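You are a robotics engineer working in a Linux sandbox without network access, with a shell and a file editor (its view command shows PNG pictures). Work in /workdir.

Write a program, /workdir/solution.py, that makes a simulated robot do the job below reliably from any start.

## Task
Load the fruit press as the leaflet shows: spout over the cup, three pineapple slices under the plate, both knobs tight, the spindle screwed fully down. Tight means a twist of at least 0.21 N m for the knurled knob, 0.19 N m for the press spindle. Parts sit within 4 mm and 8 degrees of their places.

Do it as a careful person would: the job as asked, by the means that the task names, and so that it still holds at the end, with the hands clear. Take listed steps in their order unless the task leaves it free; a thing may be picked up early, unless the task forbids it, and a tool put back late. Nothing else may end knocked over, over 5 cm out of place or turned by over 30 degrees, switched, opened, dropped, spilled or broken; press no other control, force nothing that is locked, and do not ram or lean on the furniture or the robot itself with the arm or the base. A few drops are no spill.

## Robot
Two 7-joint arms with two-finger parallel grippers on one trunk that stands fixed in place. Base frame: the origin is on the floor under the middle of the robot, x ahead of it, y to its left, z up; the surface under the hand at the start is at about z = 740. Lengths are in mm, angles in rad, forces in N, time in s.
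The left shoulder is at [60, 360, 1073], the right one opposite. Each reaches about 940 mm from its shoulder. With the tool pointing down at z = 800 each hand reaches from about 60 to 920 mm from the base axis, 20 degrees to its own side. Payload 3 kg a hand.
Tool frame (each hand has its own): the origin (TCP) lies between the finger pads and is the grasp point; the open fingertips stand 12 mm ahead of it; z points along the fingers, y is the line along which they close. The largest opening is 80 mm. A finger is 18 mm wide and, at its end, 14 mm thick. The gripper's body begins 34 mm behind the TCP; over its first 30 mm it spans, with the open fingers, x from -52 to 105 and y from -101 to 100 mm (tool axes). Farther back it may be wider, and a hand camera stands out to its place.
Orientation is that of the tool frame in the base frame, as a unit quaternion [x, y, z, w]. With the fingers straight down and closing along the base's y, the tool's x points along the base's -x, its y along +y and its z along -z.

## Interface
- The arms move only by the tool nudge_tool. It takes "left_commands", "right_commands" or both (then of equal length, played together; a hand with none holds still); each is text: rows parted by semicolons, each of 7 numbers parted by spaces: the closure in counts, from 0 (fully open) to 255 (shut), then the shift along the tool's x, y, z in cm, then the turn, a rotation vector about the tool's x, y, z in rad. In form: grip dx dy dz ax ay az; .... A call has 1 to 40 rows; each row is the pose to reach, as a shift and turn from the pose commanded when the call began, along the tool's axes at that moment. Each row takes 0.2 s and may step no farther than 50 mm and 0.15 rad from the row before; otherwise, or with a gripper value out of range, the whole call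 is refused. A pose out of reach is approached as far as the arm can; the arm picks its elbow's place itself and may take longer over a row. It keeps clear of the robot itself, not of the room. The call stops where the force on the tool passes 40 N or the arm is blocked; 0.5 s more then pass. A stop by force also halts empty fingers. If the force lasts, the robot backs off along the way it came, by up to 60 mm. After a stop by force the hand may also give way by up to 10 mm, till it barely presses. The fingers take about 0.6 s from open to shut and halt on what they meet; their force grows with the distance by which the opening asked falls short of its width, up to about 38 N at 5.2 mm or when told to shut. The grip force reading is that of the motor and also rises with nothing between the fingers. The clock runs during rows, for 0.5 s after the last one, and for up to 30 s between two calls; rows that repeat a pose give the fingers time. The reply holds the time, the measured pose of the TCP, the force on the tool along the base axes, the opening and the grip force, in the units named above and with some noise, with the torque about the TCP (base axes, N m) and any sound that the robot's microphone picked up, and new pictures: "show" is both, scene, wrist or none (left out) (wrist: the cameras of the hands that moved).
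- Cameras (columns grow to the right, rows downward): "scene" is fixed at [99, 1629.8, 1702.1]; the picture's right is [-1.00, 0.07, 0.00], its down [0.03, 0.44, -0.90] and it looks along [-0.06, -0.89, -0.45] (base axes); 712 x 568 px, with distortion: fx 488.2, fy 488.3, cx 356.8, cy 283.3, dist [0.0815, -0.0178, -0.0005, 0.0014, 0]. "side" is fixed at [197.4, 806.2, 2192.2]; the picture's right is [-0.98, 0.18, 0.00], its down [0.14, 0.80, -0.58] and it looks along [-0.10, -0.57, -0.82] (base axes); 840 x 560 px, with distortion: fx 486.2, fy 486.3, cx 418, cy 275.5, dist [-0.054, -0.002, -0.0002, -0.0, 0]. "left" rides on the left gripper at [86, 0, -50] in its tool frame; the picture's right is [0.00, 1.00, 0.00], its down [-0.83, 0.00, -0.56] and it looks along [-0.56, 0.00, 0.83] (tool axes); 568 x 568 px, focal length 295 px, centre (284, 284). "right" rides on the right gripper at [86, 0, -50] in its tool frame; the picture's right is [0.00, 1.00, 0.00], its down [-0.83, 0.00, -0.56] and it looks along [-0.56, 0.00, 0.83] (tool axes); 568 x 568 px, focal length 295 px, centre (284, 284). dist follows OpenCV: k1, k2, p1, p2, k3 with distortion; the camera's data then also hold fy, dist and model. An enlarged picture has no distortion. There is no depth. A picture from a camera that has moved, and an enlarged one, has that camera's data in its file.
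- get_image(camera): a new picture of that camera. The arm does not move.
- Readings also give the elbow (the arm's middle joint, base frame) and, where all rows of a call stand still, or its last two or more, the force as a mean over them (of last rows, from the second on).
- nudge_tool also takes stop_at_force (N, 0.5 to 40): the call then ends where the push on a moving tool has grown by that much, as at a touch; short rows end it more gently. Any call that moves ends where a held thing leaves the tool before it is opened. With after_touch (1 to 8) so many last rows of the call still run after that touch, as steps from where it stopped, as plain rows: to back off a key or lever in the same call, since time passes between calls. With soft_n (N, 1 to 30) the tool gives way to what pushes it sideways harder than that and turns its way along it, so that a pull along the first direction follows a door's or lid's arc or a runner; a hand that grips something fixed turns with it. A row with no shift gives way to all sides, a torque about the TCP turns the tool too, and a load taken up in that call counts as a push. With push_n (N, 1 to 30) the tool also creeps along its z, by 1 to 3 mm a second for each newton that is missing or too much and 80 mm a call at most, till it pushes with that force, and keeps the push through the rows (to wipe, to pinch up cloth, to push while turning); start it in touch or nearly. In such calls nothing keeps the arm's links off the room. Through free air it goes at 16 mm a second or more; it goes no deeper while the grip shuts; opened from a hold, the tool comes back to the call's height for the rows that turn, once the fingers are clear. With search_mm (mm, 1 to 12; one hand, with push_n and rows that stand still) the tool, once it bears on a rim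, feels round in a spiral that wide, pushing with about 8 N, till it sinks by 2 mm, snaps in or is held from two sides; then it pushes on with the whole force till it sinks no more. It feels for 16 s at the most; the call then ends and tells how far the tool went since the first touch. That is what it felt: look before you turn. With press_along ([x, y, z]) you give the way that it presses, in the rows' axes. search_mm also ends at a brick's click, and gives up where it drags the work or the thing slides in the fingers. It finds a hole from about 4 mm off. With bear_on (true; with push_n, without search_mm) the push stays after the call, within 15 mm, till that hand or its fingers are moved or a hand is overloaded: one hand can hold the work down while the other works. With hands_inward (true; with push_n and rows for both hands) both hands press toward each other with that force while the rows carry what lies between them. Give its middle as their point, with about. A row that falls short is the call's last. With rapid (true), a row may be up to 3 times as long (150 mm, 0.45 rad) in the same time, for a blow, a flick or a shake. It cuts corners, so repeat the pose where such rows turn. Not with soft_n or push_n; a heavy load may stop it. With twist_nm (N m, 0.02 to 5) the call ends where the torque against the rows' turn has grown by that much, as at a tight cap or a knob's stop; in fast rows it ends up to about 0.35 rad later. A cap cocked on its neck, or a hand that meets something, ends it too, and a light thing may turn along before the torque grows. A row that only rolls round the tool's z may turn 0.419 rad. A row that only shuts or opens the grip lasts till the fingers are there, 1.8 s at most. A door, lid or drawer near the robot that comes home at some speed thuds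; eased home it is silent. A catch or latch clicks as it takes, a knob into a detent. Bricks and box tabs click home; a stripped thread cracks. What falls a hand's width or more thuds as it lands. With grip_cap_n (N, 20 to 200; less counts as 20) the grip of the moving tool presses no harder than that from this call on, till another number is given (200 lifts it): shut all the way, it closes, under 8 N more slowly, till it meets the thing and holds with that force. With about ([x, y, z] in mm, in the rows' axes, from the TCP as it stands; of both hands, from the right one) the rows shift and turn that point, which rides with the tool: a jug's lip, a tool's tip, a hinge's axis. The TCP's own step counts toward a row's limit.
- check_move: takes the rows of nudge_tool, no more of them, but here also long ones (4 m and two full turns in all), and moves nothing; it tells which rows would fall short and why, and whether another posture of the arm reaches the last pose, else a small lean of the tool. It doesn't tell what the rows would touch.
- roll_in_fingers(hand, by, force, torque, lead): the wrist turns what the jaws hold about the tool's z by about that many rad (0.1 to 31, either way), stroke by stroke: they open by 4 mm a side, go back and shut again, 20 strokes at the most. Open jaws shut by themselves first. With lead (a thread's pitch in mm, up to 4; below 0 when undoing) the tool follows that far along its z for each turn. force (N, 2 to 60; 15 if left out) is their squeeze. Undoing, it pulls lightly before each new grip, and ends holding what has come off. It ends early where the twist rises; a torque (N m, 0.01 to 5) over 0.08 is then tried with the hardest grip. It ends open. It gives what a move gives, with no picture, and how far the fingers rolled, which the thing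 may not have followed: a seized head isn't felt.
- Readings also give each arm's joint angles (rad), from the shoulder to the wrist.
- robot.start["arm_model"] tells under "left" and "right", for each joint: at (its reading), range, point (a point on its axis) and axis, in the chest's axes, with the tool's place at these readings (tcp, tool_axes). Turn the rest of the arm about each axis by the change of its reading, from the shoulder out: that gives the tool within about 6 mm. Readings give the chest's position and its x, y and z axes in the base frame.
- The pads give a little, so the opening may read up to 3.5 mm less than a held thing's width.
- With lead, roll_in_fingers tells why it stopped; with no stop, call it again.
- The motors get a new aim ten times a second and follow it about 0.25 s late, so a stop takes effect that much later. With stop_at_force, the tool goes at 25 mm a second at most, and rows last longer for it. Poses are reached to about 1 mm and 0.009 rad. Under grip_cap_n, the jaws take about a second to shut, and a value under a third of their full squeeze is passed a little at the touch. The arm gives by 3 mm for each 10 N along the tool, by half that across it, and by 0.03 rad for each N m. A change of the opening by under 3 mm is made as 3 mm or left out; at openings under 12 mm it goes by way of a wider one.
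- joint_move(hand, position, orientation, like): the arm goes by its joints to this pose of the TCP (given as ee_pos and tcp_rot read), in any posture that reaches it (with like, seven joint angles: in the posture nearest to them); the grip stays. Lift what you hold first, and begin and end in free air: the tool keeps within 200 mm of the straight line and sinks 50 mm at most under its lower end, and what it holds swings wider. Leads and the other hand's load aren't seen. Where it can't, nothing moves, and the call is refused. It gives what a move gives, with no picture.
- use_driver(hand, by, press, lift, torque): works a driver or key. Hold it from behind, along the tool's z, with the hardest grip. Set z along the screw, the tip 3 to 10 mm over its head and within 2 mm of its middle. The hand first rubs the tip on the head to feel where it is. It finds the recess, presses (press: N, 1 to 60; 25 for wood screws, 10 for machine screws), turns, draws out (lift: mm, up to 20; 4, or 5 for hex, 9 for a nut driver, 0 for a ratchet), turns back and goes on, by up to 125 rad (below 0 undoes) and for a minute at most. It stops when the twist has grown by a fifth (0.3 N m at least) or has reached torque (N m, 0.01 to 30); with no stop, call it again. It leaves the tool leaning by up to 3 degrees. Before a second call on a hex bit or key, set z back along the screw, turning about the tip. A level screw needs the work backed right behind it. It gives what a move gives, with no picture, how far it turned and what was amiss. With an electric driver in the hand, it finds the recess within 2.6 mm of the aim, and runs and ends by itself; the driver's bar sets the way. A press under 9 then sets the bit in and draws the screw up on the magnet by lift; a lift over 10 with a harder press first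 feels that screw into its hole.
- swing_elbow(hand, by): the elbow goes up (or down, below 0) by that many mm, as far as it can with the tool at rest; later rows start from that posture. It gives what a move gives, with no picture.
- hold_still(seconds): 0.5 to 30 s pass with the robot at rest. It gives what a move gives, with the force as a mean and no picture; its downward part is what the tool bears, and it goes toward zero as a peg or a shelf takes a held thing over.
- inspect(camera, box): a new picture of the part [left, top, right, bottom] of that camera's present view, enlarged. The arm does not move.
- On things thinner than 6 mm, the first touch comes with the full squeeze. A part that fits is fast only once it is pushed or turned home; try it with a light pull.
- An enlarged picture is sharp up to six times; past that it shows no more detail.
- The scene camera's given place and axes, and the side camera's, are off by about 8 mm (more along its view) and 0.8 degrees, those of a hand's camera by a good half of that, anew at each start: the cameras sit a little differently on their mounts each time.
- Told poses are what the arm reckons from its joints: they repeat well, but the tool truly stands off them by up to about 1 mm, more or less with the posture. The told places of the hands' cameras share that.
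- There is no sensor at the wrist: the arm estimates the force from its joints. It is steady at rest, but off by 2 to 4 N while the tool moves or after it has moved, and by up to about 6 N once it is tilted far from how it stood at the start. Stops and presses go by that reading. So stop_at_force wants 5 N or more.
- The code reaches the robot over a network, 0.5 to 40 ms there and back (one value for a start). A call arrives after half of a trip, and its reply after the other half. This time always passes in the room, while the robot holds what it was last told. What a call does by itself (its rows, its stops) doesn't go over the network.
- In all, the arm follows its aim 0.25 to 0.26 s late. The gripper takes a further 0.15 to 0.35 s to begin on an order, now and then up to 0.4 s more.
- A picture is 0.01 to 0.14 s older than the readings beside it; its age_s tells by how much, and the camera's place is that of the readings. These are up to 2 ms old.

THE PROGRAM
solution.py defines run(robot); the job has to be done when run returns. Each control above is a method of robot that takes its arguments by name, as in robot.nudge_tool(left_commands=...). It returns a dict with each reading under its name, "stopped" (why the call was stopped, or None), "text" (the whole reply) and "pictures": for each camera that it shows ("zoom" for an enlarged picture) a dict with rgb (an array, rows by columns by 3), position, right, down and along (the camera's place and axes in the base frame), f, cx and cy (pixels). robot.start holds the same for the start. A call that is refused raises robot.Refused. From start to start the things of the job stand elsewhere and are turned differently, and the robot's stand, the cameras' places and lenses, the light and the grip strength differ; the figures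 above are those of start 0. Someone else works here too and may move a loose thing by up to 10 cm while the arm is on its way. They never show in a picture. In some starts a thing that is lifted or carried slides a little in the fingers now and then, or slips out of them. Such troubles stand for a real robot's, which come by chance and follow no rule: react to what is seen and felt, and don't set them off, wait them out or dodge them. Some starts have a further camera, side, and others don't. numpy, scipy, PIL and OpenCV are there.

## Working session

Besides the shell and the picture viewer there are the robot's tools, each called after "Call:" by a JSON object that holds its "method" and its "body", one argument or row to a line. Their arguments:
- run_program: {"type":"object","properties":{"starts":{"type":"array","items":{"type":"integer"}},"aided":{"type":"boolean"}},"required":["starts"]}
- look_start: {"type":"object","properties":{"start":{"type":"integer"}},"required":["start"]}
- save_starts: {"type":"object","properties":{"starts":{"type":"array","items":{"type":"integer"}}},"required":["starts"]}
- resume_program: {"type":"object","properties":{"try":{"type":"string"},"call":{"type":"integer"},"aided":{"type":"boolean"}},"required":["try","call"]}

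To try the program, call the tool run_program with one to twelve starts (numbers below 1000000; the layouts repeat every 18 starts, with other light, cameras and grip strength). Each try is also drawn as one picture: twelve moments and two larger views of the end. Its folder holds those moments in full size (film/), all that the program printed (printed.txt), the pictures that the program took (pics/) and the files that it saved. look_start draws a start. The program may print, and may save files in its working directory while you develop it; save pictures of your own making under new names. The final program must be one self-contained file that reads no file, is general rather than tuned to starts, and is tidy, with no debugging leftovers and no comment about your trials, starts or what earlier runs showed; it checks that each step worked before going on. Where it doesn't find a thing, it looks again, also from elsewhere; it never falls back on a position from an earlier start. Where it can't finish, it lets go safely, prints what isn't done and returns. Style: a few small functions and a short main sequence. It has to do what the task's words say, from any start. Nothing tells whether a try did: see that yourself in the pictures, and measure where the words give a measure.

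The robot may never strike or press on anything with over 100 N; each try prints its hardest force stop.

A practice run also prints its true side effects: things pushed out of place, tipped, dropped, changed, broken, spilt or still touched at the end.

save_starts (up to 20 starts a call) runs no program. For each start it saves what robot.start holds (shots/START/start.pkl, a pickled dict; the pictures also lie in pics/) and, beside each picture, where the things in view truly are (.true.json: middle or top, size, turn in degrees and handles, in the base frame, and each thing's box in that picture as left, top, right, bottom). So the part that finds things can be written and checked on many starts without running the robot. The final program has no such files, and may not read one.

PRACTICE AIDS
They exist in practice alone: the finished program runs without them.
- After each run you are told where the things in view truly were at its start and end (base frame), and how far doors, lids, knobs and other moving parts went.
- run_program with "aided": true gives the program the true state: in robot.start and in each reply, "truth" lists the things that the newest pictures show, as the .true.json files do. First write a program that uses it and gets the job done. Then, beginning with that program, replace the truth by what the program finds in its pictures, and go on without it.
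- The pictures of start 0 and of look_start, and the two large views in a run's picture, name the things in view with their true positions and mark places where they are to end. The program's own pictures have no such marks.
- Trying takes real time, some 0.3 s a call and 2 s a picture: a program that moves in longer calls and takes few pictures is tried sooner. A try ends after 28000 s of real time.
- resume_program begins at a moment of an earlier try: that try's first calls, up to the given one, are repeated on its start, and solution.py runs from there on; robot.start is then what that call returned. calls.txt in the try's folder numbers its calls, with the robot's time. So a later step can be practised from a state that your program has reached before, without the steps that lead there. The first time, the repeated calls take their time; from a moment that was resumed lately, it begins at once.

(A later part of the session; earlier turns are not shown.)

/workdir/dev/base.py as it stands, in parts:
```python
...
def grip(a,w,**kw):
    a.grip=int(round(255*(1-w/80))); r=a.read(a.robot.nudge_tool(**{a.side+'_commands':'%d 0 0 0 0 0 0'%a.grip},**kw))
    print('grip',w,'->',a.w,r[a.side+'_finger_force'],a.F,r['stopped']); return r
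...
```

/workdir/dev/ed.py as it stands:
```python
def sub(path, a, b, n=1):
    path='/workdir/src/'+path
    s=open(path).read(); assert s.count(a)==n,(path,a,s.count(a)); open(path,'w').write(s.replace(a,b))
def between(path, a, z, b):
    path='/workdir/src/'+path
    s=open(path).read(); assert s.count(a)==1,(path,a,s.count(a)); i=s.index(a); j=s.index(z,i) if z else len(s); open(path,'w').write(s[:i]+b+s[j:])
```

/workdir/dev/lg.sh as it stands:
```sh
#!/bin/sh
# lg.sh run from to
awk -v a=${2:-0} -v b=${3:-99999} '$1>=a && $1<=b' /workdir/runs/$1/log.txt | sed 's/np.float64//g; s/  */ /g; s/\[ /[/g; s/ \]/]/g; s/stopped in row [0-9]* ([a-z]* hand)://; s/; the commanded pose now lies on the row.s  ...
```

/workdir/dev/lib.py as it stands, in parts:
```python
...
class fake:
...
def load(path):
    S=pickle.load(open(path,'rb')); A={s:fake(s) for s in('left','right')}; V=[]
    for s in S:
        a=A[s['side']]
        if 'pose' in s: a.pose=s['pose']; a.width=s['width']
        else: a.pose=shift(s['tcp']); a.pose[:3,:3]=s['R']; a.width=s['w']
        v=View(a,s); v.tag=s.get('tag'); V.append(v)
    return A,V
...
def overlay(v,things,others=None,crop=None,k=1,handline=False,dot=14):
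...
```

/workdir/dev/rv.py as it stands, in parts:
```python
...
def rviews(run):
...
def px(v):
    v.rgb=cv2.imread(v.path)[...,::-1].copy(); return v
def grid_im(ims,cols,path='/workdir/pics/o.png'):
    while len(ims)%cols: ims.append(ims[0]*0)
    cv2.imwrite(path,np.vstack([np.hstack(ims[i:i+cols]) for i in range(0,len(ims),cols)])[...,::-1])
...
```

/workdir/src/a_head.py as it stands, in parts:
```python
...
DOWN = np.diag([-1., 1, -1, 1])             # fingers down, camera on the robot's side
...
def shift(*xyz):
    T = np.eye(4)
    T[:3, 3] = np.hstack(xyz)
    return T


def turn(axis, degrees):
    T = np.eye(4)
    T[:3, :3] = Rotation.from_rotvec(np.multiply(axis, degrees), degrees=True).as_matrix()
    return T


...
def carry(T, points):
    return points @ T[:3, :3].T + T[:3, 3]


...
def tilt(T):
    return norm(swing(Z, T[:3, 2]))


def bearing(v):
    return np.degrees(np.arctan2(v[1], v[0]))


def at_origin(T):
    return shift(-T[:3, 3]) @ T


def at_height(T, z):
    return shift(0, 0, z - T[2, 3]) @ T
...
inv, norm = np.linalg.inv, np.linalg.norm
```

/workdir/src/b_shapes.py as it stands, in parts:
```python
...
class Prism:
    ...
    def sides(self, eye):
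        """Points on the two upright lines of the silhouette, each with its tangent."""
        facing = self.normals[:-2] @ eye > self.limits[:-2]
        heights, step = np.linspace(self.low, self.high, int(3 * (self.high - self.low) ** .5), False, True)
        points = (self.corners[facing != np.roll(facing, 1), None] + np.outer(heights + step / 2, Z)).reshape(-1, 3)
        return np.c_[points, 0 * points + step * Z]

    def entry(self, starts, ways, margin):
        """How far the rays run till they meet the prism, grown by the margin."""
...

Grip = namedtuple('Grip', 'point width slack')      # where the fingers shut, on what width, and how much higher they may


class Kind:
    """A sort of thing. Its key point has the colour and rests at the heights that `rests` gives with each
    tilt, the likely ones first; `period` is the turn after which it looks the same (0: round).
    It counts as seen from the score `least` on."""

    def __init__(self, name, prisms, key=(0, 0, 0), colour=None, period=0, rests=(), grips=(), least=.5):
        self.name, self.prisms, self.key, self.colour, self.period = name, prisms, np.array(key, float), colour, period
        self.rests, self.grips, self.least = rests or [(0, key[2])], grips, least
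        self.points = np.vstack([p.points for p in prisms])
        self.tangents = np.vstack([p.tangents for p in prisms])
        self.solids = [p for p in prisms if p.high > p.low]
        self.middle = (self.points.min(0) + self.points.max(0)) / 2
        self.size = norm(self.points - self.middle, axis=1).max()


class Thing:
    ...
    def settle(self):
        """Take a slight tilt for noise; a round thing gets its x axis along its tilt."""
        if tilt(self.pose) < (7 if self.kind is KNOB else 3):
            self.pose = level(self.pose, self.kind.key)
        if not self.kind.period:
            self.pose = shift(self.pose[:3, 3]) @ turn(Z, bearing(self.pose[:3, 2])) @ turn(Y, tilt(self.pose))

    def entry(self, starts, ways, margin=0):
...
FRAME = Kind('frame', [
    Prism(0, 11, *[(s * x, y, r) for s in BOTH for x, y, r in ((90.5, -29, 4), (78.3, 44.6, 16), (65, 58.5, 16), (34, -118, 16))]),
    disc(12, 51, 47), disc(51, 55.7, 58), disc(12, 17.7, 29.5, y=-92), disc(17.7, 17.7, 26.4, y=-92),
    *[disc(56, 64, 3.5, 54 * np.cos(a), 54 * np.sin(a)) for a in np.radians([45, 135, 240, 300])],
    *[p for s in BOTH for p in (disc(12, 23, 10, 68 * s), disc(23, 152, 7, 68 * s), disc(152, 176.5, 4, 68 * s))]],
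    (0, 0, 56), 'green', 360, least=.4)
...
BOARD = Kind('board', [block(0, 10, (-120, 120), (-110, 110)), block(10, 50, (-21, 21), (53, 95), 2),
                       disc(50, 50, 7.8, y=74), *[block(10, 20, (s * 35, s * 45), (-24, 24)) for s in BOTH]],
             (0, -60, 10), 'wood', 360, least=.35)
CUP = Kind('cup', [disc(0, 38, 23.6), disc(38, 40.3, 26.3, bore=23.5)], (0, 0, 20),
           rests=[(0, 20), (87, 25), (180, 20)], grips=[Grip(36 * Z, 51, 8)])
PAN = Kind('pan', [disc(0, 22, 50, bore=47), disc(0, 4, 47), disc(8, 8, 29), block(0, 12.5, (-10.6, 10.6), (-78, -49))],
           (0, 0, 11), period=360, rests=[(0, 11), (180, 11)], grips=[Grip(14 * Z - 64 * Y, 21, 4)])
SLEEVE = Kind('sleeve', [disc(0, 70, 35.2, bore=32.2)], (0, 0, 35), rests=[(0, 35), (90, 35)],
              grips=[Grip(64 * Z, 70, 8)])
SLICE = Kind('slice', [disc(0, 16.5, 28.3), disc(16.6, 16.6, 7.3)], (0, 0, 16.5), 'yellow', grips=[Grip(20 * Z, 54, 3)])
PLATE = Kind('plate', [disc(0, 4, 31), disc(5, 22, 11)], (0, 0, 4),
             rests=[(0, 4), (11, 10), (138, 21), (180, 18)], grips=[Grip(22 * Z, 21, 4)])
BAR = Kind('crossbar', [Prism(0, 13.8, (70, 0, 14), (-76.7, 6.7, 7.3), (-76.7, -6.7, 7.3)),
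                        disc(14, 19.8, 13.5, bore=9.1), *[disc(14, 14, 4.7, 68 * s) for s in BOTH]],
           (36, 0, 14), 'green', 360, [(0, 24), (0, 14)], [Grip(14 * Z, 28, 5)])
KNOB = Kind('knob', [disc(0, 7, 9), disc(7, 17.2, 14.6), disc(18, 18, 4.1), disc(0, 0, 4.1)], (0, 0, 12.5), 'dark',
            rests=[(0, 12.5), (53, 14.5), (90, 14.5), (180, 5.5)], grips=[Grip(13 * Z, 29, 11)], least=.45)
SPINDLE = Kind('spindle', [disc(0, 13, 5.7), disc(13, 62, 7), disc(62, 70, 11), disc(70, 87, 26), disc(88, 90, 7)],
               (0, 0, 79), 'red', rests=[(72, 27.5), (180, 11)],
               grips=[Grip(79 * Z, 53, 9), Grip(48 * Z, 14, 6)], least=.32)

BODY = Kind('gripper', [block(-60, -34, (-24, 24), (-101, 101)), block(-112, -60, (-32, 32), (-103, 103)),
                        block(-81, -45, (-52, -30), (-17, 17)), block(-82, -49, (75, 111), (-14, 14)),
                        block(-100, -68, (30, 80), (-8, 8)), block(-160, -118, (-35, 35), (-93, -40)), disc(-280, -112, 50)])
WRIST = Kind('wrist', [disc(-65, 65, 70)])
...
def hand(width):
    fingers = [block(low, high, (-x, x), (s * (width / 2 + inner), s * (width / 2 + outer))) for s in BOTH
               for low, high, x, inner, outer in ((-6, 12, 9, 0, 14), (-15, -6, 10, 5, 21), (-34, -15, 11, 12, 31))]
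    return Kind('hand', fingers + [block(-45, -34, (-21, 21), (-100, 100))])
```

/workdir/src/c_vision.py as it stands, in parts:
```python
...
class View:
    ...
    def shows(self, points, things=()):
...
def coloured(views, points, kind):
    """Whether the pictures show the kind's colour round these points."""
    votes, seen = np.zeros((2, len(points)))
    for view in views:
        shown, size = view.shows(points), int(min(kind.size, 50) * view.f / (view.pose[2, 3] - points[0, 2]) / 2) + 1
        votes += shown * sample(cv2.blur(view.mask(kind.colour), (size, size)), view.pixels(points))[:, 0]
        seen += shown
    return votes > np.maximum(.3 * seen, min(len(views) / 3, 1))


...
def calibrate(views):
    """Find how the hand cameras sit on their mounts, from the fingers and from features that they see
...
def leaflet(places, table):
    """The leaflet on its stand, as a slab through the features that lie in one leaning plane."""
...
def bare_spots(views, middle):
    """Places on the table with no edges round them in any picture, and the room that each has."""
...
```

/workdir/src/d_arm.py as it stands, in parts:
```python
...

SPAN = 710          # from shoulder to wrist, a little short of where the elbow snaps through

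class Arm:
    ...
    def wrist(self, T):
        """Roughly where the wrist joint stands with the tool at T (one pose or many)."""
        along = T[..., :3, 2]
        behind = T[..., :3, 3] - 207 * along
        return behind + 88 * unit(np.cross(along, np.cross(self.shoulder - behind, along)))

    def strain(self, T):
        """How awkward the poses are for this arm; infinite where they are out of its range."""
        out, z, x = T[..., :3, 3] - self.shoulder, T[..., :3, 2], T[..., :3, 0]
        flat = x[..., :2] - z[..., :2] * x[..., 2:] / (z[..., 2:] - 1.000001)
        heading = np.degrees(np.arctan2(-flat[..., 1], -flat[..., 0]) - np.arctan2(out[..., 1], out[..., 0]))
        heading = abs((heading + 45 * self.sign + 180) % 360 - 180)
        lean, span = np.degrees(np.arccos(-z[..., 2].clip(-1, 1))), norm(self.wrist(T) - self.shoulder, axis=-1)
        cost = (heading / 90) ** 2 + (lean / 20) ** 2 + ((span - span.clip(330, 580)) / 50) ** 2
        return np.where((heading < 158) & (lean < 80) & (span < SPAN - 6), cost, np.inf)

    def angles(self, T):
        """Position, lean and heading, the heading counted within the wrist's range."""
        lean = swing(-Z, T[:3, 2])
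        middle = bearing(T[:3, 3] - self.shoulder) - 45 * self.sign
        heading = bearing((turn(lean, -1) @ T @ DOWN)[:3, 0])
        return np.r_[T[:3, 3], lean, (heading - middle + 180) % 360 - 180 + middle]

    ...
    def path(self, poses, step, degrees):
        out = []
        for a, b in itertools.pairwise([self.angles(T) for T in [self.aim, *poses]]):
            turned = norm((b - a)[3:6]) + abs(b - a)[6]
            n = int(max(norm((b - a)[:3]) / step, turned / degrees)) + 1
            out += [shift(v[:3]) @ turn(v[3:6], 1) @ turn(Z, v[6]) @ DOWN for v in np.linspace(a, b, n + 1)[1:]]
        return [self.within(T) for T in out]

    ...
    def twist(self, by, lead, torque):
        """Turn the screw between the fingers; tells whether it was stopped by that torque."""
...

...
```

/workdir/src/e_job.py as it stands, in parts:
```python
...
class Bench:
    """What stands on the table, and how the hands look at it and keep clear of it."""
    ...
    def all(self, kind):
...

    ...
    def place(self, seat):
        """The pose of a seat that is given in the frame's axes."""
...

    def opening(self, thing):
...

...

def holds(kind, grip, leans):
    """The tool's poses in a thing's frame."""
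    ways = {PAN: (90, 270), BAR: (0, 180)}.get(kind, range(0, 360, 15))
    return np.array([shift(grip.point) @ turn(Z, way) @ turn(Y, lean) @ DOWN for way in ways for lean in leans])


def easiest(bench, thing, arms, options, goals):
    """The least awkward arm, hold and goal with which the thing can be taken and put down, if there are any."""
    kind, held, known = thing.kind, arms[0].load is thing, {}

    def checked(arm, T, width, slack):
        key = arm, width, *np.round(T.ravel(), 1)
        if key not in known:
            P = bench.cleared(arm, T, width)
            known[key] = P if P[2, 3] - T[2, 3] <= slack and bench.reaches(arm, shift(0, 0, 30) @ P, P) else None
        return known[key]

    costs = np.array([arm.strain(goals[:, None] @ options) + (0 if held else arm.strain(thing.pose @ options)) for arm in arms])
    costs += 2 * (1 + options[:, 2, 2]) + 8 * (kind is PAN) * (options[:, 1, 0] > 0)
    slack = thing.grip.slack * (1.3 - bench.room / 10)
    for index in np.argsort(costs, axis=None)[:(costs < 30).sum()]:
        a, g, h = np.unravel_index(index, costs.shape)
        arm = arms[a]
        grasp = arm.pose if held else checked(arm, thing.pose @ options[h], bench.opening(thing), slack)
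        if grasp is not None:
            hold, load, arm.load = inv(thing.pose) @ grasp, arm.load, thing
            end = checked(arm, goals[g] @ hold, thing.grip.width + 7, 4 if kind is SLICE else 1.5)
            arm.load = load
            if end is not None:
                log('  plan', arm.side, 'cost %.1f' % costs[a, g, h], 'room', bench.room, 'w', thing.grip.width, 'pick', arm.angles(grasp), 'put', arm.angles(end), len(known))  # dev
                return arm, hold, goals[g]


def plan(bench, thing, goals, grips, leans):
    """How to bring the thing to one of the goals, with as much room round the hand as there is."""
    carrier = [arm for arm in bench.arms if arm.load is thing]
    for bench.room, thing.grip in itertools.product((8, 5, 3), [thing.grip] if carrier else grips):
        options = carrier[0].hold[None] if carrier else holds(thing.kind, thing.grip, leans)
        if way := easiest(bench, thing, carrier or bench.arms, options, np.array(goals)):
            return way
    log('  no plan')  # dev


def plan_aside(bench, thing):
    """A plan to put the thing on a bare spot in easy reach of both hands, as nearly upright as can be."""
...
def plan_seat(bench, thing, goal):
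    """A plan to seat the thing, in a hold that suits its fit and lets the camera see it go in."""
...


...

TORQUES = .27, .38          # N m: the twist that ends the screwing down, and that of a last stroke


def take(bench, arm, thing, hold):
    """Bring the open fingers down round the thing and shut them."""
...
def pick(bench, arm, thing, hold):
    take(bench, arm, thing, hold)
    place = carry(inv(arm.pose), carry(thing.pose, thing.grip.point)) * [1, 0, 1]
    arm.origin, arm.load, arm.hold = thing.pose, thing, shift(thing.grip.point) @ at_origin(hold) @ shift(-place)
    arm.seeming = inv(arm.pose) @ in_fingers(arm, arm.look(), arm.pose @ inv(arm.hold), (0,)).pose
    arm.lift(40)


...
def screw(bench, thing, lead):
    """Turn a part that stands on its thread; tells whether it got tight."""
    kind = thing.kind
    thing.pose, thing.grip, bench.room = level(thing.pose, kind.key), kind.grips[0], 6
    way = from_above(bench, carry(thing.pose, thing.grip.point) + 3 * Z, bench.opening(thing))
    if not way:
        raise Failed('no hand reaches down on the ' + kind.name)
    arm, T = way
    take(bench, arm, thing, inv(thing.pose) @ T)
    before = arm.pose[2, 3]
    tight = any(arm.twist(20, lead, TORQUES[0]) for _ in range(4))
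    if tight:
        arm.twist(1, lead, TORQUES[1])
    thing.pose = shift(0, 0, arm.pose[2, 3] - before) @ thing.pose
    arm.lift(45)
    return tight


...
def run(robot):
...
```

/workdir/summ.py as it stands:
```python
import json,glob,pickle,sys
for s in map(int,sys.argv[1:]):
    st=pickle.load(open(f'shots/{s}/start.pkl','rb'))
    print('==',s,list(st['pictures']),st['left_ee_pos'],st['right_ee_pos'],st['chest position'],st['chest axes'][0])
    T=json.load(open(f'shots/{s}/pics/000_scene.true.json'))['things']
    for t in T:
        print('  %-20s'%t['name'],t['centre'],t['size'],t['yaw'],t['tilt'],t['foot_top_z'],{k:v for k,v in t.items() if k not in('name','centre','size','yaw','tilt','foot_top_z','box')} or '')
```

```bash
cd /workdir && cat > dev/rb.py <<'E'
from rv import *
class R:
    class Refused(Exception): pass
    def __init__(s,st): s.start=pickle.load(open(f'/workdir/shots/{st%18}/start.pkl','rb'))
def rebuild(run,n):
    V=rviews(run); st=int(run.split('start')[1]); b=Bench(R(st)); p=f'/workdir/runs/{run}/cal.pkl'
    if not os.path.exists(p):
        S=[px(v) for v in V if not v.d['things']]; A={s:fake(s) for s in('left','right')}
        for v in S: v.arm=A[v.d['side']]
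        pts=calibrate(S); pickle.dump((pts,bare_spots(S,np.array([560,-50,740.]))),open(p,'wb'))
    pts,b.spots=pickle.load(open(p,'rb')); v=[v for v in V if v.n<=n][-1]
    b.things=leaflet(pts,740)+v.things; b.table=v.d['table']; b.reaches=lambda *a:True
    return b,V
def why(b,arm,T,width):
    out=[]
    for kind,pose,margin in [(hand(round(width)),T,b.room/5),(BODY,T,b.room/2),(WRIST,shift(arm.wrist(T)),b.room)]:
        own=carry(pose,kind.points); best=(b.table+margin-own[:,2].min(),'table')
        for t in b.things:
            g=min(t.entry(own+1000*Z,-Z,margin).min(),Thing(kind,pose).entry(carry(t.pose,t.kind.points)-1000*Z,Z,margin).min())
            best=max(best,(1000-g,t.kind.name))
        if best[0]>0: out.append('%s/%s %.1f'%(kind.name[:4],best[1][:6],best[0]))
    return out
E
cat > /tmp/t.py <<'E'
import sys; sys.path.insert(0,'/workdir/dev')
from rb import *
b,V=rebuild('019_start10',478); t,=b.all(SPINDLE); arm=b.arms[1]; b.room=3
print(t.key,tilt(t.pose),bearing(t.pose[:3,2]),b.table); L=b.things[0]; print(L.kind.name,carry(L.pose,L.kind.points).min(0),carry(L.pose,L.kind.points).max(0))
for g in SPINDLE.grips:
  H=holds(SPINDLE,g,range(-180,180,10)); c=arm.strain(t.pose@H)
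  for i in np.argsort(c)[:14]: print('%.1f'%c[i],arm.angles(t.pose@H[i]).round(),why(b,arm,t.pose@H[i],g.width+6))
E
OMP_NUM_THREADS=1 python3 /tmp/t.py
```

```text
[ 806.97 -314.32  766.33] 71.706554948865 86.65572166137002 739.719050791741
leaflet [ 808.89 -371.31  719.18] [1035.31   94.01 1032.37]
1.5 [ 807. -314.  766.   -3.  -14.    0.   82.] ['hand/leafle 48.0', 'grip/leafle 52.0']
1.6 [ 807. -314.  766.    7.  -15.    0.   83.] ['hand/leafle 42.4', 'grip/leafle 45.6']
2.1 [ 807. -314.  766.  -13.  -12.    0.   80.] ['hand/leafle 54.9', 'grip/leafle 59.6']
2.2 [ 807. -314.  766.   17.  -16.    0.   84.] ['hand/leafle 45.2', 'grip/leafle 48.8']
2.2 [ 807. -314.  766.   -6.  -28.    0.   77.] ['hand/spindl 43.7', 'grip/leafle 4.1']
2.5 [ 807. -314.  766.    4.  -30.    0.   79.] ['hand/spindl 44.1', 'grip/board 16.8']
2.6 [ 807. -314.  766.  -16.  -25.    0.   74.] ['hand/spindl 43.5', 'grip/leafle 13.5']
3.2 [ 807. -314.  766.   15.  -31.    0.   82.] ['hand/spindl 45.4', 'grip/board 32.7']
3.3 [ 807. -314.  766.    8.   -0.    0.   87.] ['hand/leafle 85.6', 'grip/leafle 89.0']
3.3 [ 807. -314.  766.   -2.    0.    0.   87.] ['hand/leafle 89.2', 'grip/leafle 93.1']
3.5 [ 807. -314.  766.   27.  -17.    0.   86.] ['hand/leafle 52.0', 'grip/leafle 56.1']
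3.5 [ 807. -314.  766.  -23.  -10.    0.   79.] ['hand/leafle 62.9', 'grip/leafle 68.1', 'wris/knob 43.8']
3.6 [ 807. -314.  766.  -26.  -22.    0.   72.] ['hand/spindl 43.9', 'grip/leafle 23.9']
3.9 [ 807. -314.  766.   18.   -1.    0.   87.] ['hand/leafle 89.7', 'grip/leafle 93.6']
1.5 [ 805. -344.  757.   -3.  -14.    0.   82.] ['hand/leafle 53.7', 'grip/leafle 57.6']
1.6 [ 805. -344.  757.    7.  -15.    0.   83.] ['hand/leafle 48.0', 'grip/leafle 51.3']
2.1 [ 805. -344.  757.  -13.  -12.    0.   80.] ['hand/leafle 60.6', 'grip/leafle 65.2']
2.3 [ 805. -344.  757.   -6.  -28.    0.   77.] ['hand/board 50.6', 'grip/board 51.6']
2.3 [ 805. -344.  757.   17.  -16.    0.   84.] ['hand/leafle 47.5', 'grip/leafle 50.4']
2.5 [ 805. -344.  757.    4.  -30.    0.   79.] ['hand/board 54.1', 'grip/board 55.4']
2.5 [ 805. -344.  757.  -16.  -25.    0.   74.] ['hand/board 46.5', 'grip/board 47.9']
3.2 [ 805. -344.  757.   -2.    0.    0.   87.] ['hand/leafle 94.9', 'grip/leafle 98.7']
3.2 [ 805. -344.  757.   15.  -31.    0.   82.] ['hand/board 59.3', 'grip/board 61.6']
3.3 [ 805. -344.  757.    8.   -0.    0.   87.] ['hand/leafle 91.6', 'grip/leafle 94.6']
3.3 [ 805. -344.  757.  -23.  -10.    0.   79.] ['hand/leafle 68.5', 'grip/leafle 73.8']
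3.5 [ 805. -344.  757.  -26.  -22.    0.   72.] ['hand/spindl 34.6', 'grip/board 40.5']
3.6 [ 805. -344.  757.   27.  -17.    0.   86.] ['hand/leafle 47.4', 'grip/leafle 50.4']
3.9 [ 805. -344.  757.  -12.    1.    0.   87.] ['hand/leafle 99.6', 'grip/leafle 104.0']
```

View /workdir/runs/019_start10/film.png

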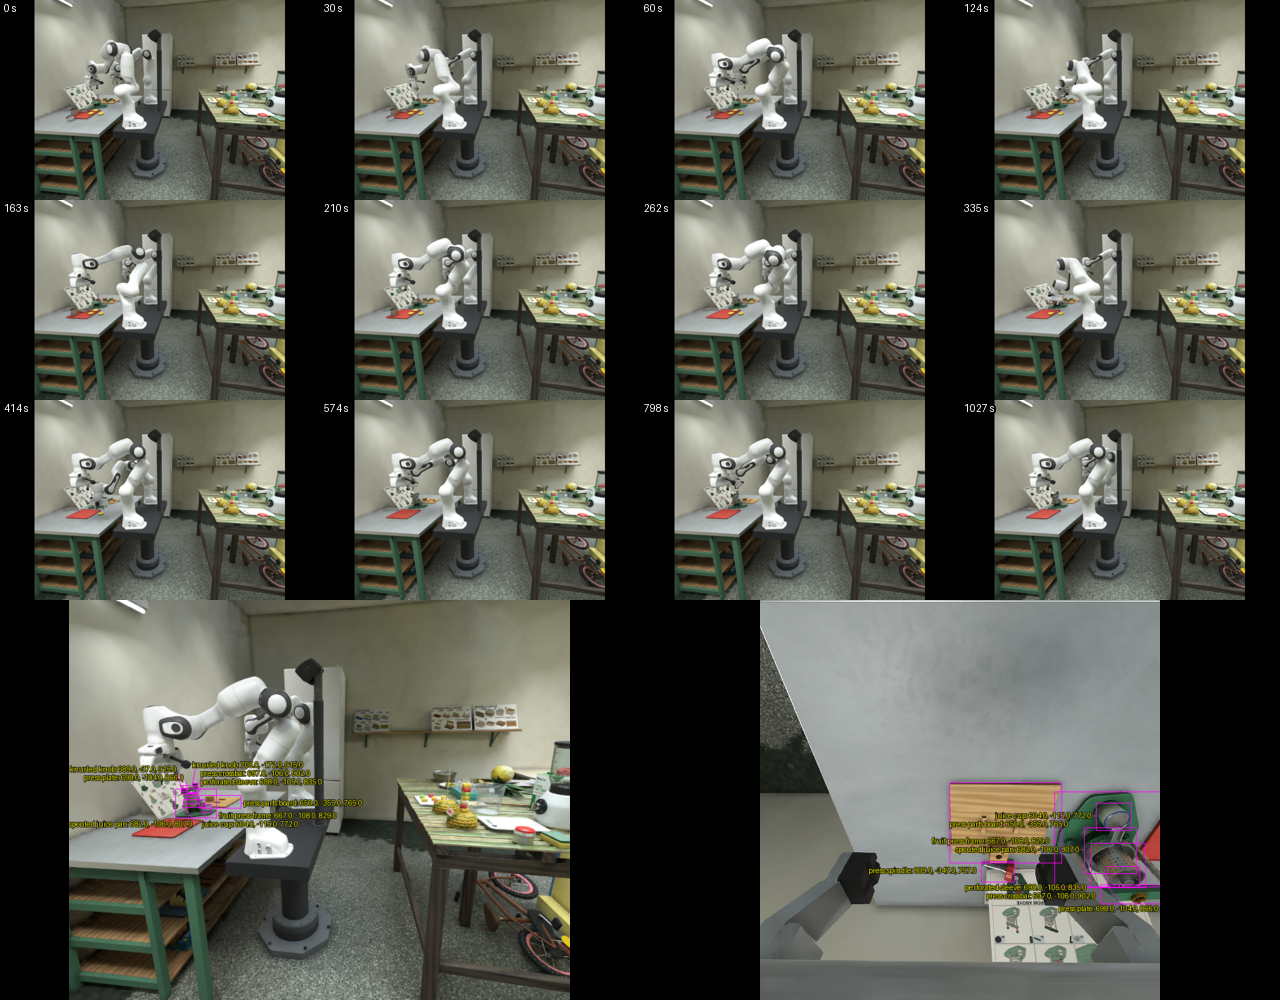

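```bash
cd /workdir && cat > /tmp/t.py <<'E'
import sys; sys.path.insert(0,'/workdir/dev')
from rb import *
b,V=rebuild('019_start10',478); L=b.things[0]
ims=[]
for v in [V[-1],V[-2],V[10],V[8]]:
    px(v); ims.append(overlay(v,[L]+b.all(SPINDLE)+b.all(BOARD),others=[],dot=16))
grid_im(ims,2)
print(L.pose, L.kind.points.min(0),L.kind.points.max(0))
for v in V:
    for t in v.d['truth']:
        if 'leaflet' in t['name']: print(t); break
    else: continue
    break
E
OMP_NUM_THREADS=1 python3 /tmp/t.py; python3 summ.py $(seq 0 17) | grep -E '==|leaflet|spindle' | cut -c1-130
```

```text
[[  -0.52    0.03   -0.85  867.07]
 [  -0.01   -1.     -0.02 -115.03]
 [  -0.85    0.      0.52  821.07]
 [   0.      0.      0.      1.  ]] [-245.05 -204.91  -40.  ] [ 94.95 255.09   4.  ]
{'name': 'fruit press leaflet', 'centre': [922.0, -159.0, 873.0], 'size': [420.0, 193.0, 265.0], 'yaw': -88.0, 'tilt': 0, 'foot_top_z': [740.0, 1005.0]}
== 0 ['scene', 'right', 'left', 'side'] [464.9, 221.1, 1016.3] [621.8, -244.2, 1005.7] [0.0, -0.1, 1073.0] [1.0, 0.0004, 0.0]
  press spindle        [631.0, -241.0, 765.0] [54.0, 54.0, 90.0] 100.0 69 [724.0, 807.0] 
  fruit press leaflet  [967.0, -32.0, 873.0] [420.0, 193.0, 265.0] -93.0 0 [740.0, 1005.0] 
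== 1 ['scene', 'right', 'left', 'side'] [538.7, 136.9, 1033.2] [516.7, -312.5, 1053.2] [-0.0, 0.1, 1073.1] [1.0, 0.0004, 0.0]
  press spindle        [760.0, -358.0, 764.0] [54.0, 54.0, 90.0] 45.0 67 [718.0, 810.0] 
== 2 ['scene', 'right', 'left', 'side'] [603.5, 138.3, 1040.4] [537.1, -271.0, 1070.7] [0.1, 0.0, 1072.9] [1.0, 0.0004, 0.0]
  press spindle        [746.0, -390.0, 762.0] [54.0, 54.0, 90.0] 111.0 80 [718.0, 806.0] 
  fruit press leaflet  [919.0, -65.0, 873.0] [420.0, 193.0, 265.0] -92.0 0 [740.0, 1005.0] 
== 3 ['scene', 'right', 'left', 'side'] [520.9, 205.8, 1063.5] [583.2, -229.4, 1069.1] [-0.1, 0.2, 1073.2] [1.0, 0.0004, 0.0]
  press spindle        [602.0, -262.0, 767.0] [54.0, 54.0, 90.0] 32.0 72 [727.0, 807.0] 
== 4 ['scene', 'right', 'left', 'side'] [480.6, 190.4, 1084.2] [579.3, -231.5, 1092.0] [-0.1, -0.1, 1073.0] [1.0, 0.0004, 0.0]
  press spindle        [672.0, -234.0, 767.0] [54.0, 54.0, 90.0] -118.0 72 [728.0, 807.0] 
  fruit press leaflet  [859.0, -120.0, 873.0] [420.0, 193.0, 265.0] -90.0 0 [740.0, 1005.0] 
== 5 ['scene', 'right', 'left', 'side'] [511.3, 90.3, 1054.2] [486.7, -318.3, 1015.3] [-0.1, -0.1, 1073.1] [1.0, 0.0004, 0.0]
  press spindle        [701.0, -537.0, 767.0] [54.0, 54.0, 90.0] 63.0 72 [727.0, 807.0] 
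  fruit press leaflet  [876.0, -199.0, 873.0] [420.0, 193.0, 265.0] -90.0 0 [740.0, 1005.0] 
== 6 ['scene', 'right', 'left', 'side'] [537.6, 216.8, 1027.4] [627.9, -236.5, 1004.9] [-0.1, 0.1, 1073.1] [1.0, 0.0004, 0.0]
  press spindle        [807.0, -220.0, 762.0] [54.0, 54.0, 90.0] -81.0 65 [714.0, 811.0] 
== 7 ['scene', 'right', 'left', 'side'] [506.6, 150.5, 1031.3] [607.6, -302.8, 1055.0] [0.0, 0.0, 1072.9] [1.0, 0.0004, 0.0]
  press spindle        [795.0, -454.0, 762.0] [54.0, 54.0, 90.0] 24.0 65 [719.0, 806.0] 
  fruit press leaflet  [912.0, -140.0, 873.0] [420.0, 193.0, 265.0] -92.0 0 [740.0, 1005.0] 
== 8 ['scene', 'right', 'left', 'side'] [607.7, 328.8, 1050.9] [565.1, -226.3, 1094.8] [0.1, -0.0, 1073.1] [1.0, 0.0004, 0.0]
  press spindle        [544.0, -205.0, 765.0] [54.0, 54.0, 90.0] 88.0 68 [723.0, 806.0] 
  fruit press leaflet  [871.0, -66.0, 873.0] [420.0, 193.0, 265.0] -91.0 0 [740.0, 1005.0] 
== 9 ['scene', 'right', 'left', 'side'] [511.7, 133.1, 1087.3] [580.6, -280.6, 1010.6] [-0.1, 0.1, 1073.0] [1.0, 0.0004, 0.0]
  press spindle        [671.0, -351.0, 767.0] [54.0, 54.0, 90.0] -131.0 72 [726.0, 808.0] 
  fruit press leaflet  [864.0, -167.0, 873.0] [420.0, 193.0, 265.0] -91.0 0 [740.0, 1005.0] 
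== 10 ['scene', 'right', 'left', 'side'] [514.2, 151.2, 1030.5] [489.8, -265.1, 1022.4] [-0.1, 0.2, 1072.9] [1.0, 0.0004, 0.0]
  press spindle        [809.0, -347.0, 757.0] [54.0, 54.0, 90.0] 2.0 72 [714.0, 800.0] 
== 11 ['scene', 'right', 'left', 'side'] [537.8, 150.7, 1047.5] [615.2, -244.6, 1102.6] [-0.1, 0.0, 1072.9] [1.0, 0.0004, 0.0]
  press spindle        [763.0, -464.0, 762.0] [54.0, 54.0, 90.0] 113.0 80 [728.0, 796.0] 
== 12 ['scene', 'right', 'left', 'side'] [483.5, 198.3, 1090.9] [556.9, -248.1, 1103.4] [0.1, 0.0, 1073.0] [1.0, 0.0, 0.0]
  press spindle        [661.0, -236.0, 767.0] [54.0, 54.0, 90.0] 154.0 72 [728.0, 807.0] 
  fruit press leaflet  [867.0, -82.0, 873.0] [420.0, 193.0, 265.0] -90.0 0 [740.0, 1005.0] 
== 13 ['scene', 'right', 'left', 'side'] [479.3, 276.5, 1072.5] [554.6, -142.6, 1098.5] [0.1, 0.0, 1073.1] [1.0, 0.0, 0.0]
  press spindle        [715.0, -205.0, 762.0] [54.0, 54.0, 90.0] 175.0 80 [728.0, 796.0] 
== 14 ['scene', 'right', 'left', 'side'] [636.3, 267.0, 1033.4] [526.4, -198.8, 1072.3] [-0.1, 0.1, 1073.1] [1.0, 0.0, 0.0]
  press spindle        [602.0, -258.0, 766.0] [54.0, 54.0, 90.0] 50.0 70 [722.0, 810.0] 
  fruit press leaflet  [905.0, -210.0, 873.0] [420.0, 193.0, 265.0] -90.0 0 [740.0, 1005.0] 
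== 15 ['scene', 'right', 'left', 'side'] [503.2, 293.3, 1086.2] [495.8, -134.8, 1064.2] [0.0, -0.0, 1072.9] [1.0, 0.0, 0.0]
  press spindle        [692.0, -304.0, 767.0] [54.0, 54.0, 90.0] 68.0 72 [728.0, 807.0] 
== 16 ['scene', 'right', 'left', 'side'] [544.5, 223.8, 1073.5] [548.4, -248.7, 1096.0] [0.0, -0.2, 1073.1] [1.0, 0.0, 0.0]
  press spindle        [780.0, -372.0, 767.0] [54.0, 54.0, 90.0] -26.0 72 [727.0, 807.0] 
== 17 ['scene', 'right', 'left', 'side'] [478.1, 186.9, 1085.4] [474.7, -331.0, 1024.3] [-0.0, -0.2, 1072.8] [1.0, 0.0004, 0.0]
  press spindle        [773.0, -520.0, 762.0] [54.0, 54.0, 90.0] -89.0 65 [719.0, 806.0] 
```

View /workdir/pics/o.png

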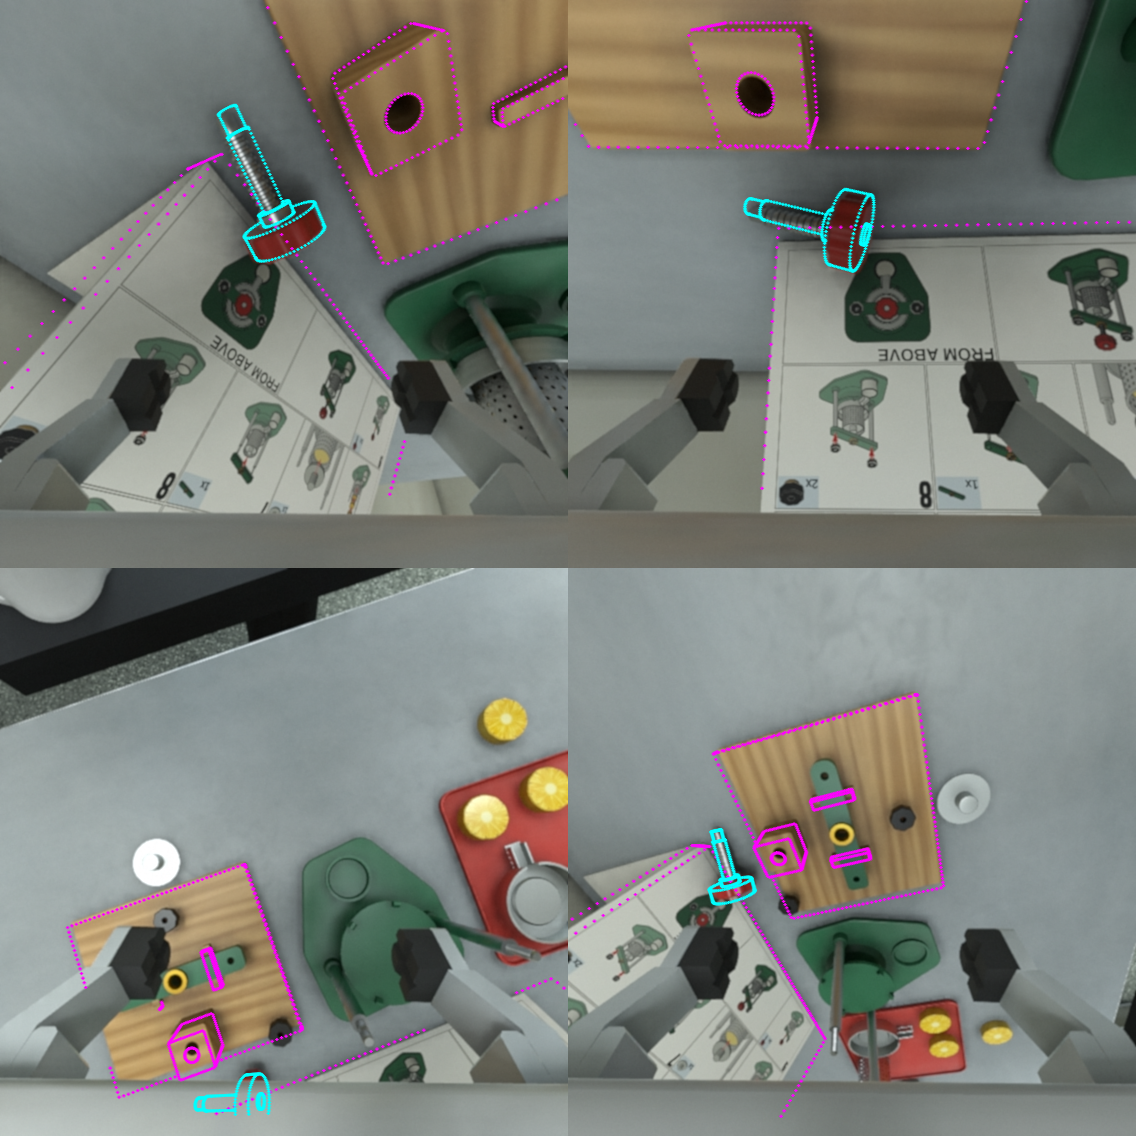

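```bash
cd /workdir && cat > dev/mv.py <<'E'
"""mv.py RUN: when things truly moved"""
from rv import *
last={}
for v in rviews(sys.argv[1]):
    for t in v.d['truth']:
        k=t['name']; c=np.array(t['centre'],float); L=last.setdefault(k,[])
        if len(sys.argv)>2 and not any(a in k for a in sys.argv[2:]): continue
        if not any(norm(c-p)<1.8 for p in L): print(v.n,k,c,t['yaw'],t['tilt']); L.append(c)
E
OMP_NUM_THREADS=1 python3 dev/mv.py 019_start6 spindle;  OMP_NUM_THREADS=1 python3 dev/mv.py 019_start10 spindle; OMP_NUM_THREADS=1 python3 dev/mv.py 019_start17 sleeve | head -4; for s in 2 3 5 6 10 15 17; do echo == $s; W=170 dev/lg.sh 019_start$s | grep -E 'roll|stop|RETRY|search' | sed 's/the twist at the wrist rose to the torque asked for/TQ/' | grep -v -E 'roll 0.27 None' | cut -c1-110; done
```

```text
5 press spindle [ 807. -220.  762.] -81.0 65
365 press spindle [ 825. -205.  762.] 157.0 80
5 press spindle [ 809. -347.  757.] 2.0 72
5 perforated sleeve [798. 180. 779.] -85.0 0
152 perforated sleeve [741. 160. 779.] -84.0 0
154 perforated sleeve [732. 157. 779.] -85.0 0
195 perforated sleeve [ 751. -128.  888.] -103.0 0
== 2
 376 566 stop right  FORCE [674.8 -46.1 927.6] of [674.6 -46. 925.9] w 28.9
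 397 748 roll 0.27 TQ 3.211 4 [675. -45.7 921.9] 42.9
 398 760 roll 0.38 TQ 0.0 2 [675.2 -45.2 921.9] 42.9
 457 846 stop right  FORCE [670.4 -180.2 927.4] of [670.2 -180.5 926.5] w 28.1
 478 1029 roll 0.27 TQ 3.892 4 [669.6 -182.2 922.6] 42.9
 479 1036 roll 0.38 None 0.995 1 [669. -181.8 922.5] 43.3
 536 1108 stop right  FORCE [672.7 -114. 978.4] of [671.8 -114. 969.6] w 54.0
 558 1300 roll 0.27 TQ 3.63 4 [672.5 -112.8 960.] 67.6
 559 1312 roll 0.38 TQ 0.017 2 [672.6 -112.7 960.3] 68.0
== 3
 394 588 stop left  FORCE [698.5 13.3 968.7] of [699.2 12.5 928.5] w 40.7
 399 757 roll 0.27 TQ 3.892 4 [699.3 12.5 922.9] 44.0
 400 770 roll 0.38 TQ 0.017 2 [699.3 12.5 922.8] 43.3
 456 1002 roll 0.27 TQ 3.892 4 [700.5 -123.2 921.3] 43.8
 457 1015 roll 0.38 TQ 0.017 2 [700.5 -123.3 921.2] 43.5
 490 1063 stop right  FORCE [700.6 -55.2 970.8] of [700.7 -53.6 969.3] w 53.6
 514 1274 roll 0.27 TQ 3.211 4 [700.3 -55.7 962.7] 67.8
 515 1287 roll 0.38 TQ 0.017 2 [700.5 -55.5 962.7] 68.6
== 5
 83 140 stop right  FORCE [540.8 -211.9 789.] of [540. -211.7 788.] w 50.5
 417 611 stop right  FORCE [635. -147.5 931.7] of [635.1 -147.5 926.8] w 29.7
 439 799 roll 0.27 TQ 4.346 4 [634.2 -148.2 923.] 43.6
 440 807 roll 0.38 None 0.995 1 [634.3 -147.8 922.9] 43.6
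 473 845 stop right  FORCE [628.7 -283.3 927.9] of [629. -283. 926.1] w 29.0
 494 1036 roll 0.27 TQ 3.892 5 [628. -284. 926.9] 43.6
 495 1049 roll 0.38 TQ 0.017 2 [628. -283.7 926.9] 42.9
 528 1098 stop right  FORCE [631.4 -216.8 971.4] of [630.1 -217.1 971.] w 53.5
 549 1286 roll 0.27 TQ 3.229 4 [631.5 -216.5 962.6] 67.7
 550 1299 roll 0.38 TQ 0.017 2 [631.7 -216.2 962.6] 68.6
== 6
 115 176 stop left  FORCE [721.3 32.2 813.7] of [720.9 33.3 810.4] w 20.8
 241 383 stop right  FORCE [718. -36. 849.9] of [717.9 -36.2 846.] w 0.0
 380 573 stop right  FORCE [783.3 -38.1 933.9] of [783.3 -38.3 926.9] w 29.7
 381 574 stop right  FORCE [783.4 -38. 933.8] of [783.3 -38.3 926.9] w 29.7
 382 580 search time: 580.4
== 10
 386 556 stop right  FORCE [689.4 -37.5 934.1] of [689.1 -37.9 929.1] w 29.5
 408 746 roll 0.27 TQ 3.892 4 [689. -37.5 921.9] 44.0
 409 758 roll 0.38 TQ 0.017 2 [689. -37.4 921.9] 42.9
 463 979 roll 0.27 TQ 3.543 4 [704.6 -175.3 923.9] 42.9
 464 994 roll 0.38 None 0.995 2 [700.7 -175.5 923.7] 42.9
== 15
 275 412 stop right  FORCE [648.7 -1.6 866.5] of [648.3 -1.7 863.2] w 0.2
 400 722 roll 0.27 TQ 3.229 4 [640.1 70.2 921.3] 43.0
 401 729 roll 0.38 None 0.995 1 [640.1 70.4 921.5] 43.5
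 436 775 stop right  FORCE [655.8 -64.4 931.8] of [655.3 -64.4 926.] w 27.8
 437 777 stop right  FORCE [655.1 -64.8 927.6] of [655.3 -64.4 926.] w 27.8
 458 956 roll 0.27 TQ 3.56 4 [654.7 -65.1 921.6] 43.0
 459 963 roll 0.38 None 0.995 1 [655.5 -64.7 921.4] 43.5
 492 1013 stop right  FORCE [647.9 0.9 971.] of [647. 1. 969.5] w 53.6
 513 1194 roll 0.27 TQ 2.356 3 [647.2 2.2 963.5] 68.3
 514 1207 roll 0.38 TQ 0.017 2 [647.4 2.2 963.5] 67.2
== 17
 119 202 stop right  FORCE [665.1 -136.5 813.6] of [664.2 -136.9 810.5] w 20.8
 154 230 RETRY sleeve it is not where it was
 323 463 stop right  FORCE [732.4 -138.1 866.7] of [731.8 -138.2 863.6] w 0.0
 425 591 stop right  FORCE [736.6 -72.7 927.8] of [735.9 -72.9 926.6] w 28.1
 446 772 roll 0.27 TQ 3.211 4 [735.6 -73. 920.3] 43.9
 447 785 roll 0.38 TQ 0.017 2 [735.7 -72.7 920.2] 42.9
 480 825 stop right  FORCE [727.1 -208.3 927.1] of [727.1 -208.4 925.8] w 29.0
 501 1009 roll 0.27 TQ 3.211 4 [726.6 -209. 922.2] 43.9
 502 1021 roll 0.38 TQ 0.017 2 [726.5 -209.1 922.2] 43.9
 535 1065 stop right  FORCE [731.4 -140.4 969.8] of [731.6 -140.7 969.9] w 53.5
 556 1255 roll 0.27 TQ 3.211 4 [731.4 -140.6 960.2] 68.0
 557 1268 roll 0.38 TQ 0.017 2 [731.6 -140.5 960.5] 68.6
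```

```bash
cd /workdir && cat > /tmp/e4.py <<'E'
import sys; sys.path.insert(0,'/workdir/dev')
from ed import *
sub('d_arm.py','SPAN = 710','SPAN = 715'); sub('d_arm.py','(span < SPAN - 6)','(span < SPAN - 1)')
between('b_shapes.py',"Grip = namedtuple","\n\n\nclass Kind",'''# Where the fingers shut (along that pose's y), on what width, how much higher they may, and from which sides.
Grip = namedtuple('Grip', 'pose width slack ways', defaults=[range(0, 180, 15)])''')
sub('b_shapes.py','Grip(36 * Z, 51, 8)','Grip(shift(36 * Z), 51, 8)')
sub('b_shapes.py','grips=[Grip(14 * Z - 64 * Y, 21, 4)]','grips=[Grip(shift(0, -64, 14) @ turn(Z, 90), 21, 4, [0])]')
sub('b_shapes.py','Grip(64 * Z, 70, 8)','Grip(shift(64 * Z), 70, 8)')
sub('b_shapes.py',"'yellow', grips=[Grip(20 * Z, 54, 3)])","'yellow',\n             grips=[Grip(shift(20 * Z), 54, 3)])")
sub('b_shapes.py','Grip(22 * Z, 21, 4)','Grip(shift(22 * Z), 21, 4)')
sub('b_shapes.py','Grip(14 * Z, 28, 5)','Grip(shift(14 * Z), 28, 5, [0])')
sub('b_shapes.py','grips=[Grip(13 * Z, 29, 11)], least=.45)','least=.45,\n            grips=[Grip(shift(13 * Z), 29, 11)])')
sub('b_shapes.py','''rests=[(72, 27.5), (180, 11)],
               grips=[Grip(79 * Z, 53, 9), Grip(48 * Z, 14, 6)], least=.32)''','''rests=[(72, 27.5), (180, 11)], least=.32,
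               grips=[Grip(shift(79 * Z), 53, 9), Grip(shift(48 * Z), 14, 6),
                      Grip(shift(25, 0, 78.5) @ turn(Y, 90) @ turn(Z, 90), 17.5, 3, range(120, 241, 15))])''')
between('e_job.py','def holds(','def easiest(','''def holds(grip, leans):
    """The tool's poses in a thing's frame."""
    return np.array([turn(Z, way) @ grip.pose @ turn(Z, flip) @ turn(Y, lean) @ DOWN
                     for way in grip.ways for flip in (0, 180) for lean in leans])


''')
sub('e_job.py','holds(thing.kind, thing.grip, leans)','holds(thing.grip, leans)')
sub('e_job.py','return arm, hold, goals[g]','return arm, options[h], goals[g]')
between('e_job.py','    place = carry(inv(arm.pose), carry(thing.pose, thing.grip.point))','    arm.seeming = inv','''    centred = (inv(arm.pose) @ thing.pose @ hold)[:3, 3] * [1, 0, 1]
    arm.origin, arm.load, arm.hold = thing.pose, thing, hold @ shift(-centred)
''')
sub('a_head.py','''def at_origin(T):
    return shift(-T[:3, 3]) @ T


''','')
sub('e_job.py','carry(thing.pose, thing.grip.point) + 3 * Z','(thing.pose @ thing.grip.pose)[:3, 3] + 6 * Z')
sub('e_job.py','''    tight = any(arm.twist(20, lead, TORQUES[0]) for _ in range(4))
    if tight:
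        arm.twist(1, lead, TORQUES[1])
''','''    tight = any(arm.twist(by, lead, torque) for by, torque in ((20, .27), (20, .27), (12, .27), (4, .24)))
    tight = tight and arm.width < thing.grip.width + 22         # else the fingers caught on something beside it
    if tight:
        arm.twist(1, lead, .36)
''')
sub('e_job.py','''TORQUES = .27, .38          # N m: the twist that ends the screwing down, and that of a last stroke


''','')
sub('c_vision.py',"        shown, size = view.shows(points), int(min(kind.size, 50) * view.f / (view.pose[2, 3] - points[0, 2]) / 2) + 1\n",
"        shown, size = view.shows(points), int(span * view.f / max(view.pose[2, 3] - points[0, 2], 50)) + 1\n")
sub('c_vision.py',"    votes, seen = np.zeros((2, len(points)))\n","    (votes, seen), span = np.zeros((2, len(points))), 140 if kind is FRAME else min(kind.size / 2, 25)\n")
E
python3 /tmp/e4.py && ./build.sh && cat > /tmp/t.py <<'E'
import sys; sys.path.insert(0,'/workdir/dev')
from rb import *
b,V=rebuild('019_start10',478); t,=b.all(SPINDLE)
print(plan_seat(b,t,b.place(shift(0,0,151.5))))
w=plan_aside(b,t); 
if w: print(why(b,w[0],t.pose@w[1],b.opening(t))); t.pose=w[2]; t.settle(); plan_seat(b,t,b.place(shift(0,0,151.5)))
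E
OMP_NUM_THREADS=1 python3 /tmp/t.py
```

```text
1243 solution.py
   0    0   no plan
None
   0    0   plan right cost 6.7 room 8 w 17.5 pick [ 794.07 -320.85  787.87   17.48  -11.21    0.     -4.96] put [411.76 -71.95 791.12  10.35 -17.71   0.   -31.59] 7
['hand/spindl 1.1']
   0    0   plan right cost 7.0 room 8 w 53 pick [426.17 -72.   769.54 -36.37  21.     0.    60.  ] put [ 697.04 -106.41  970.6    27.45  -12.11    0.     66.2 ] 2
```

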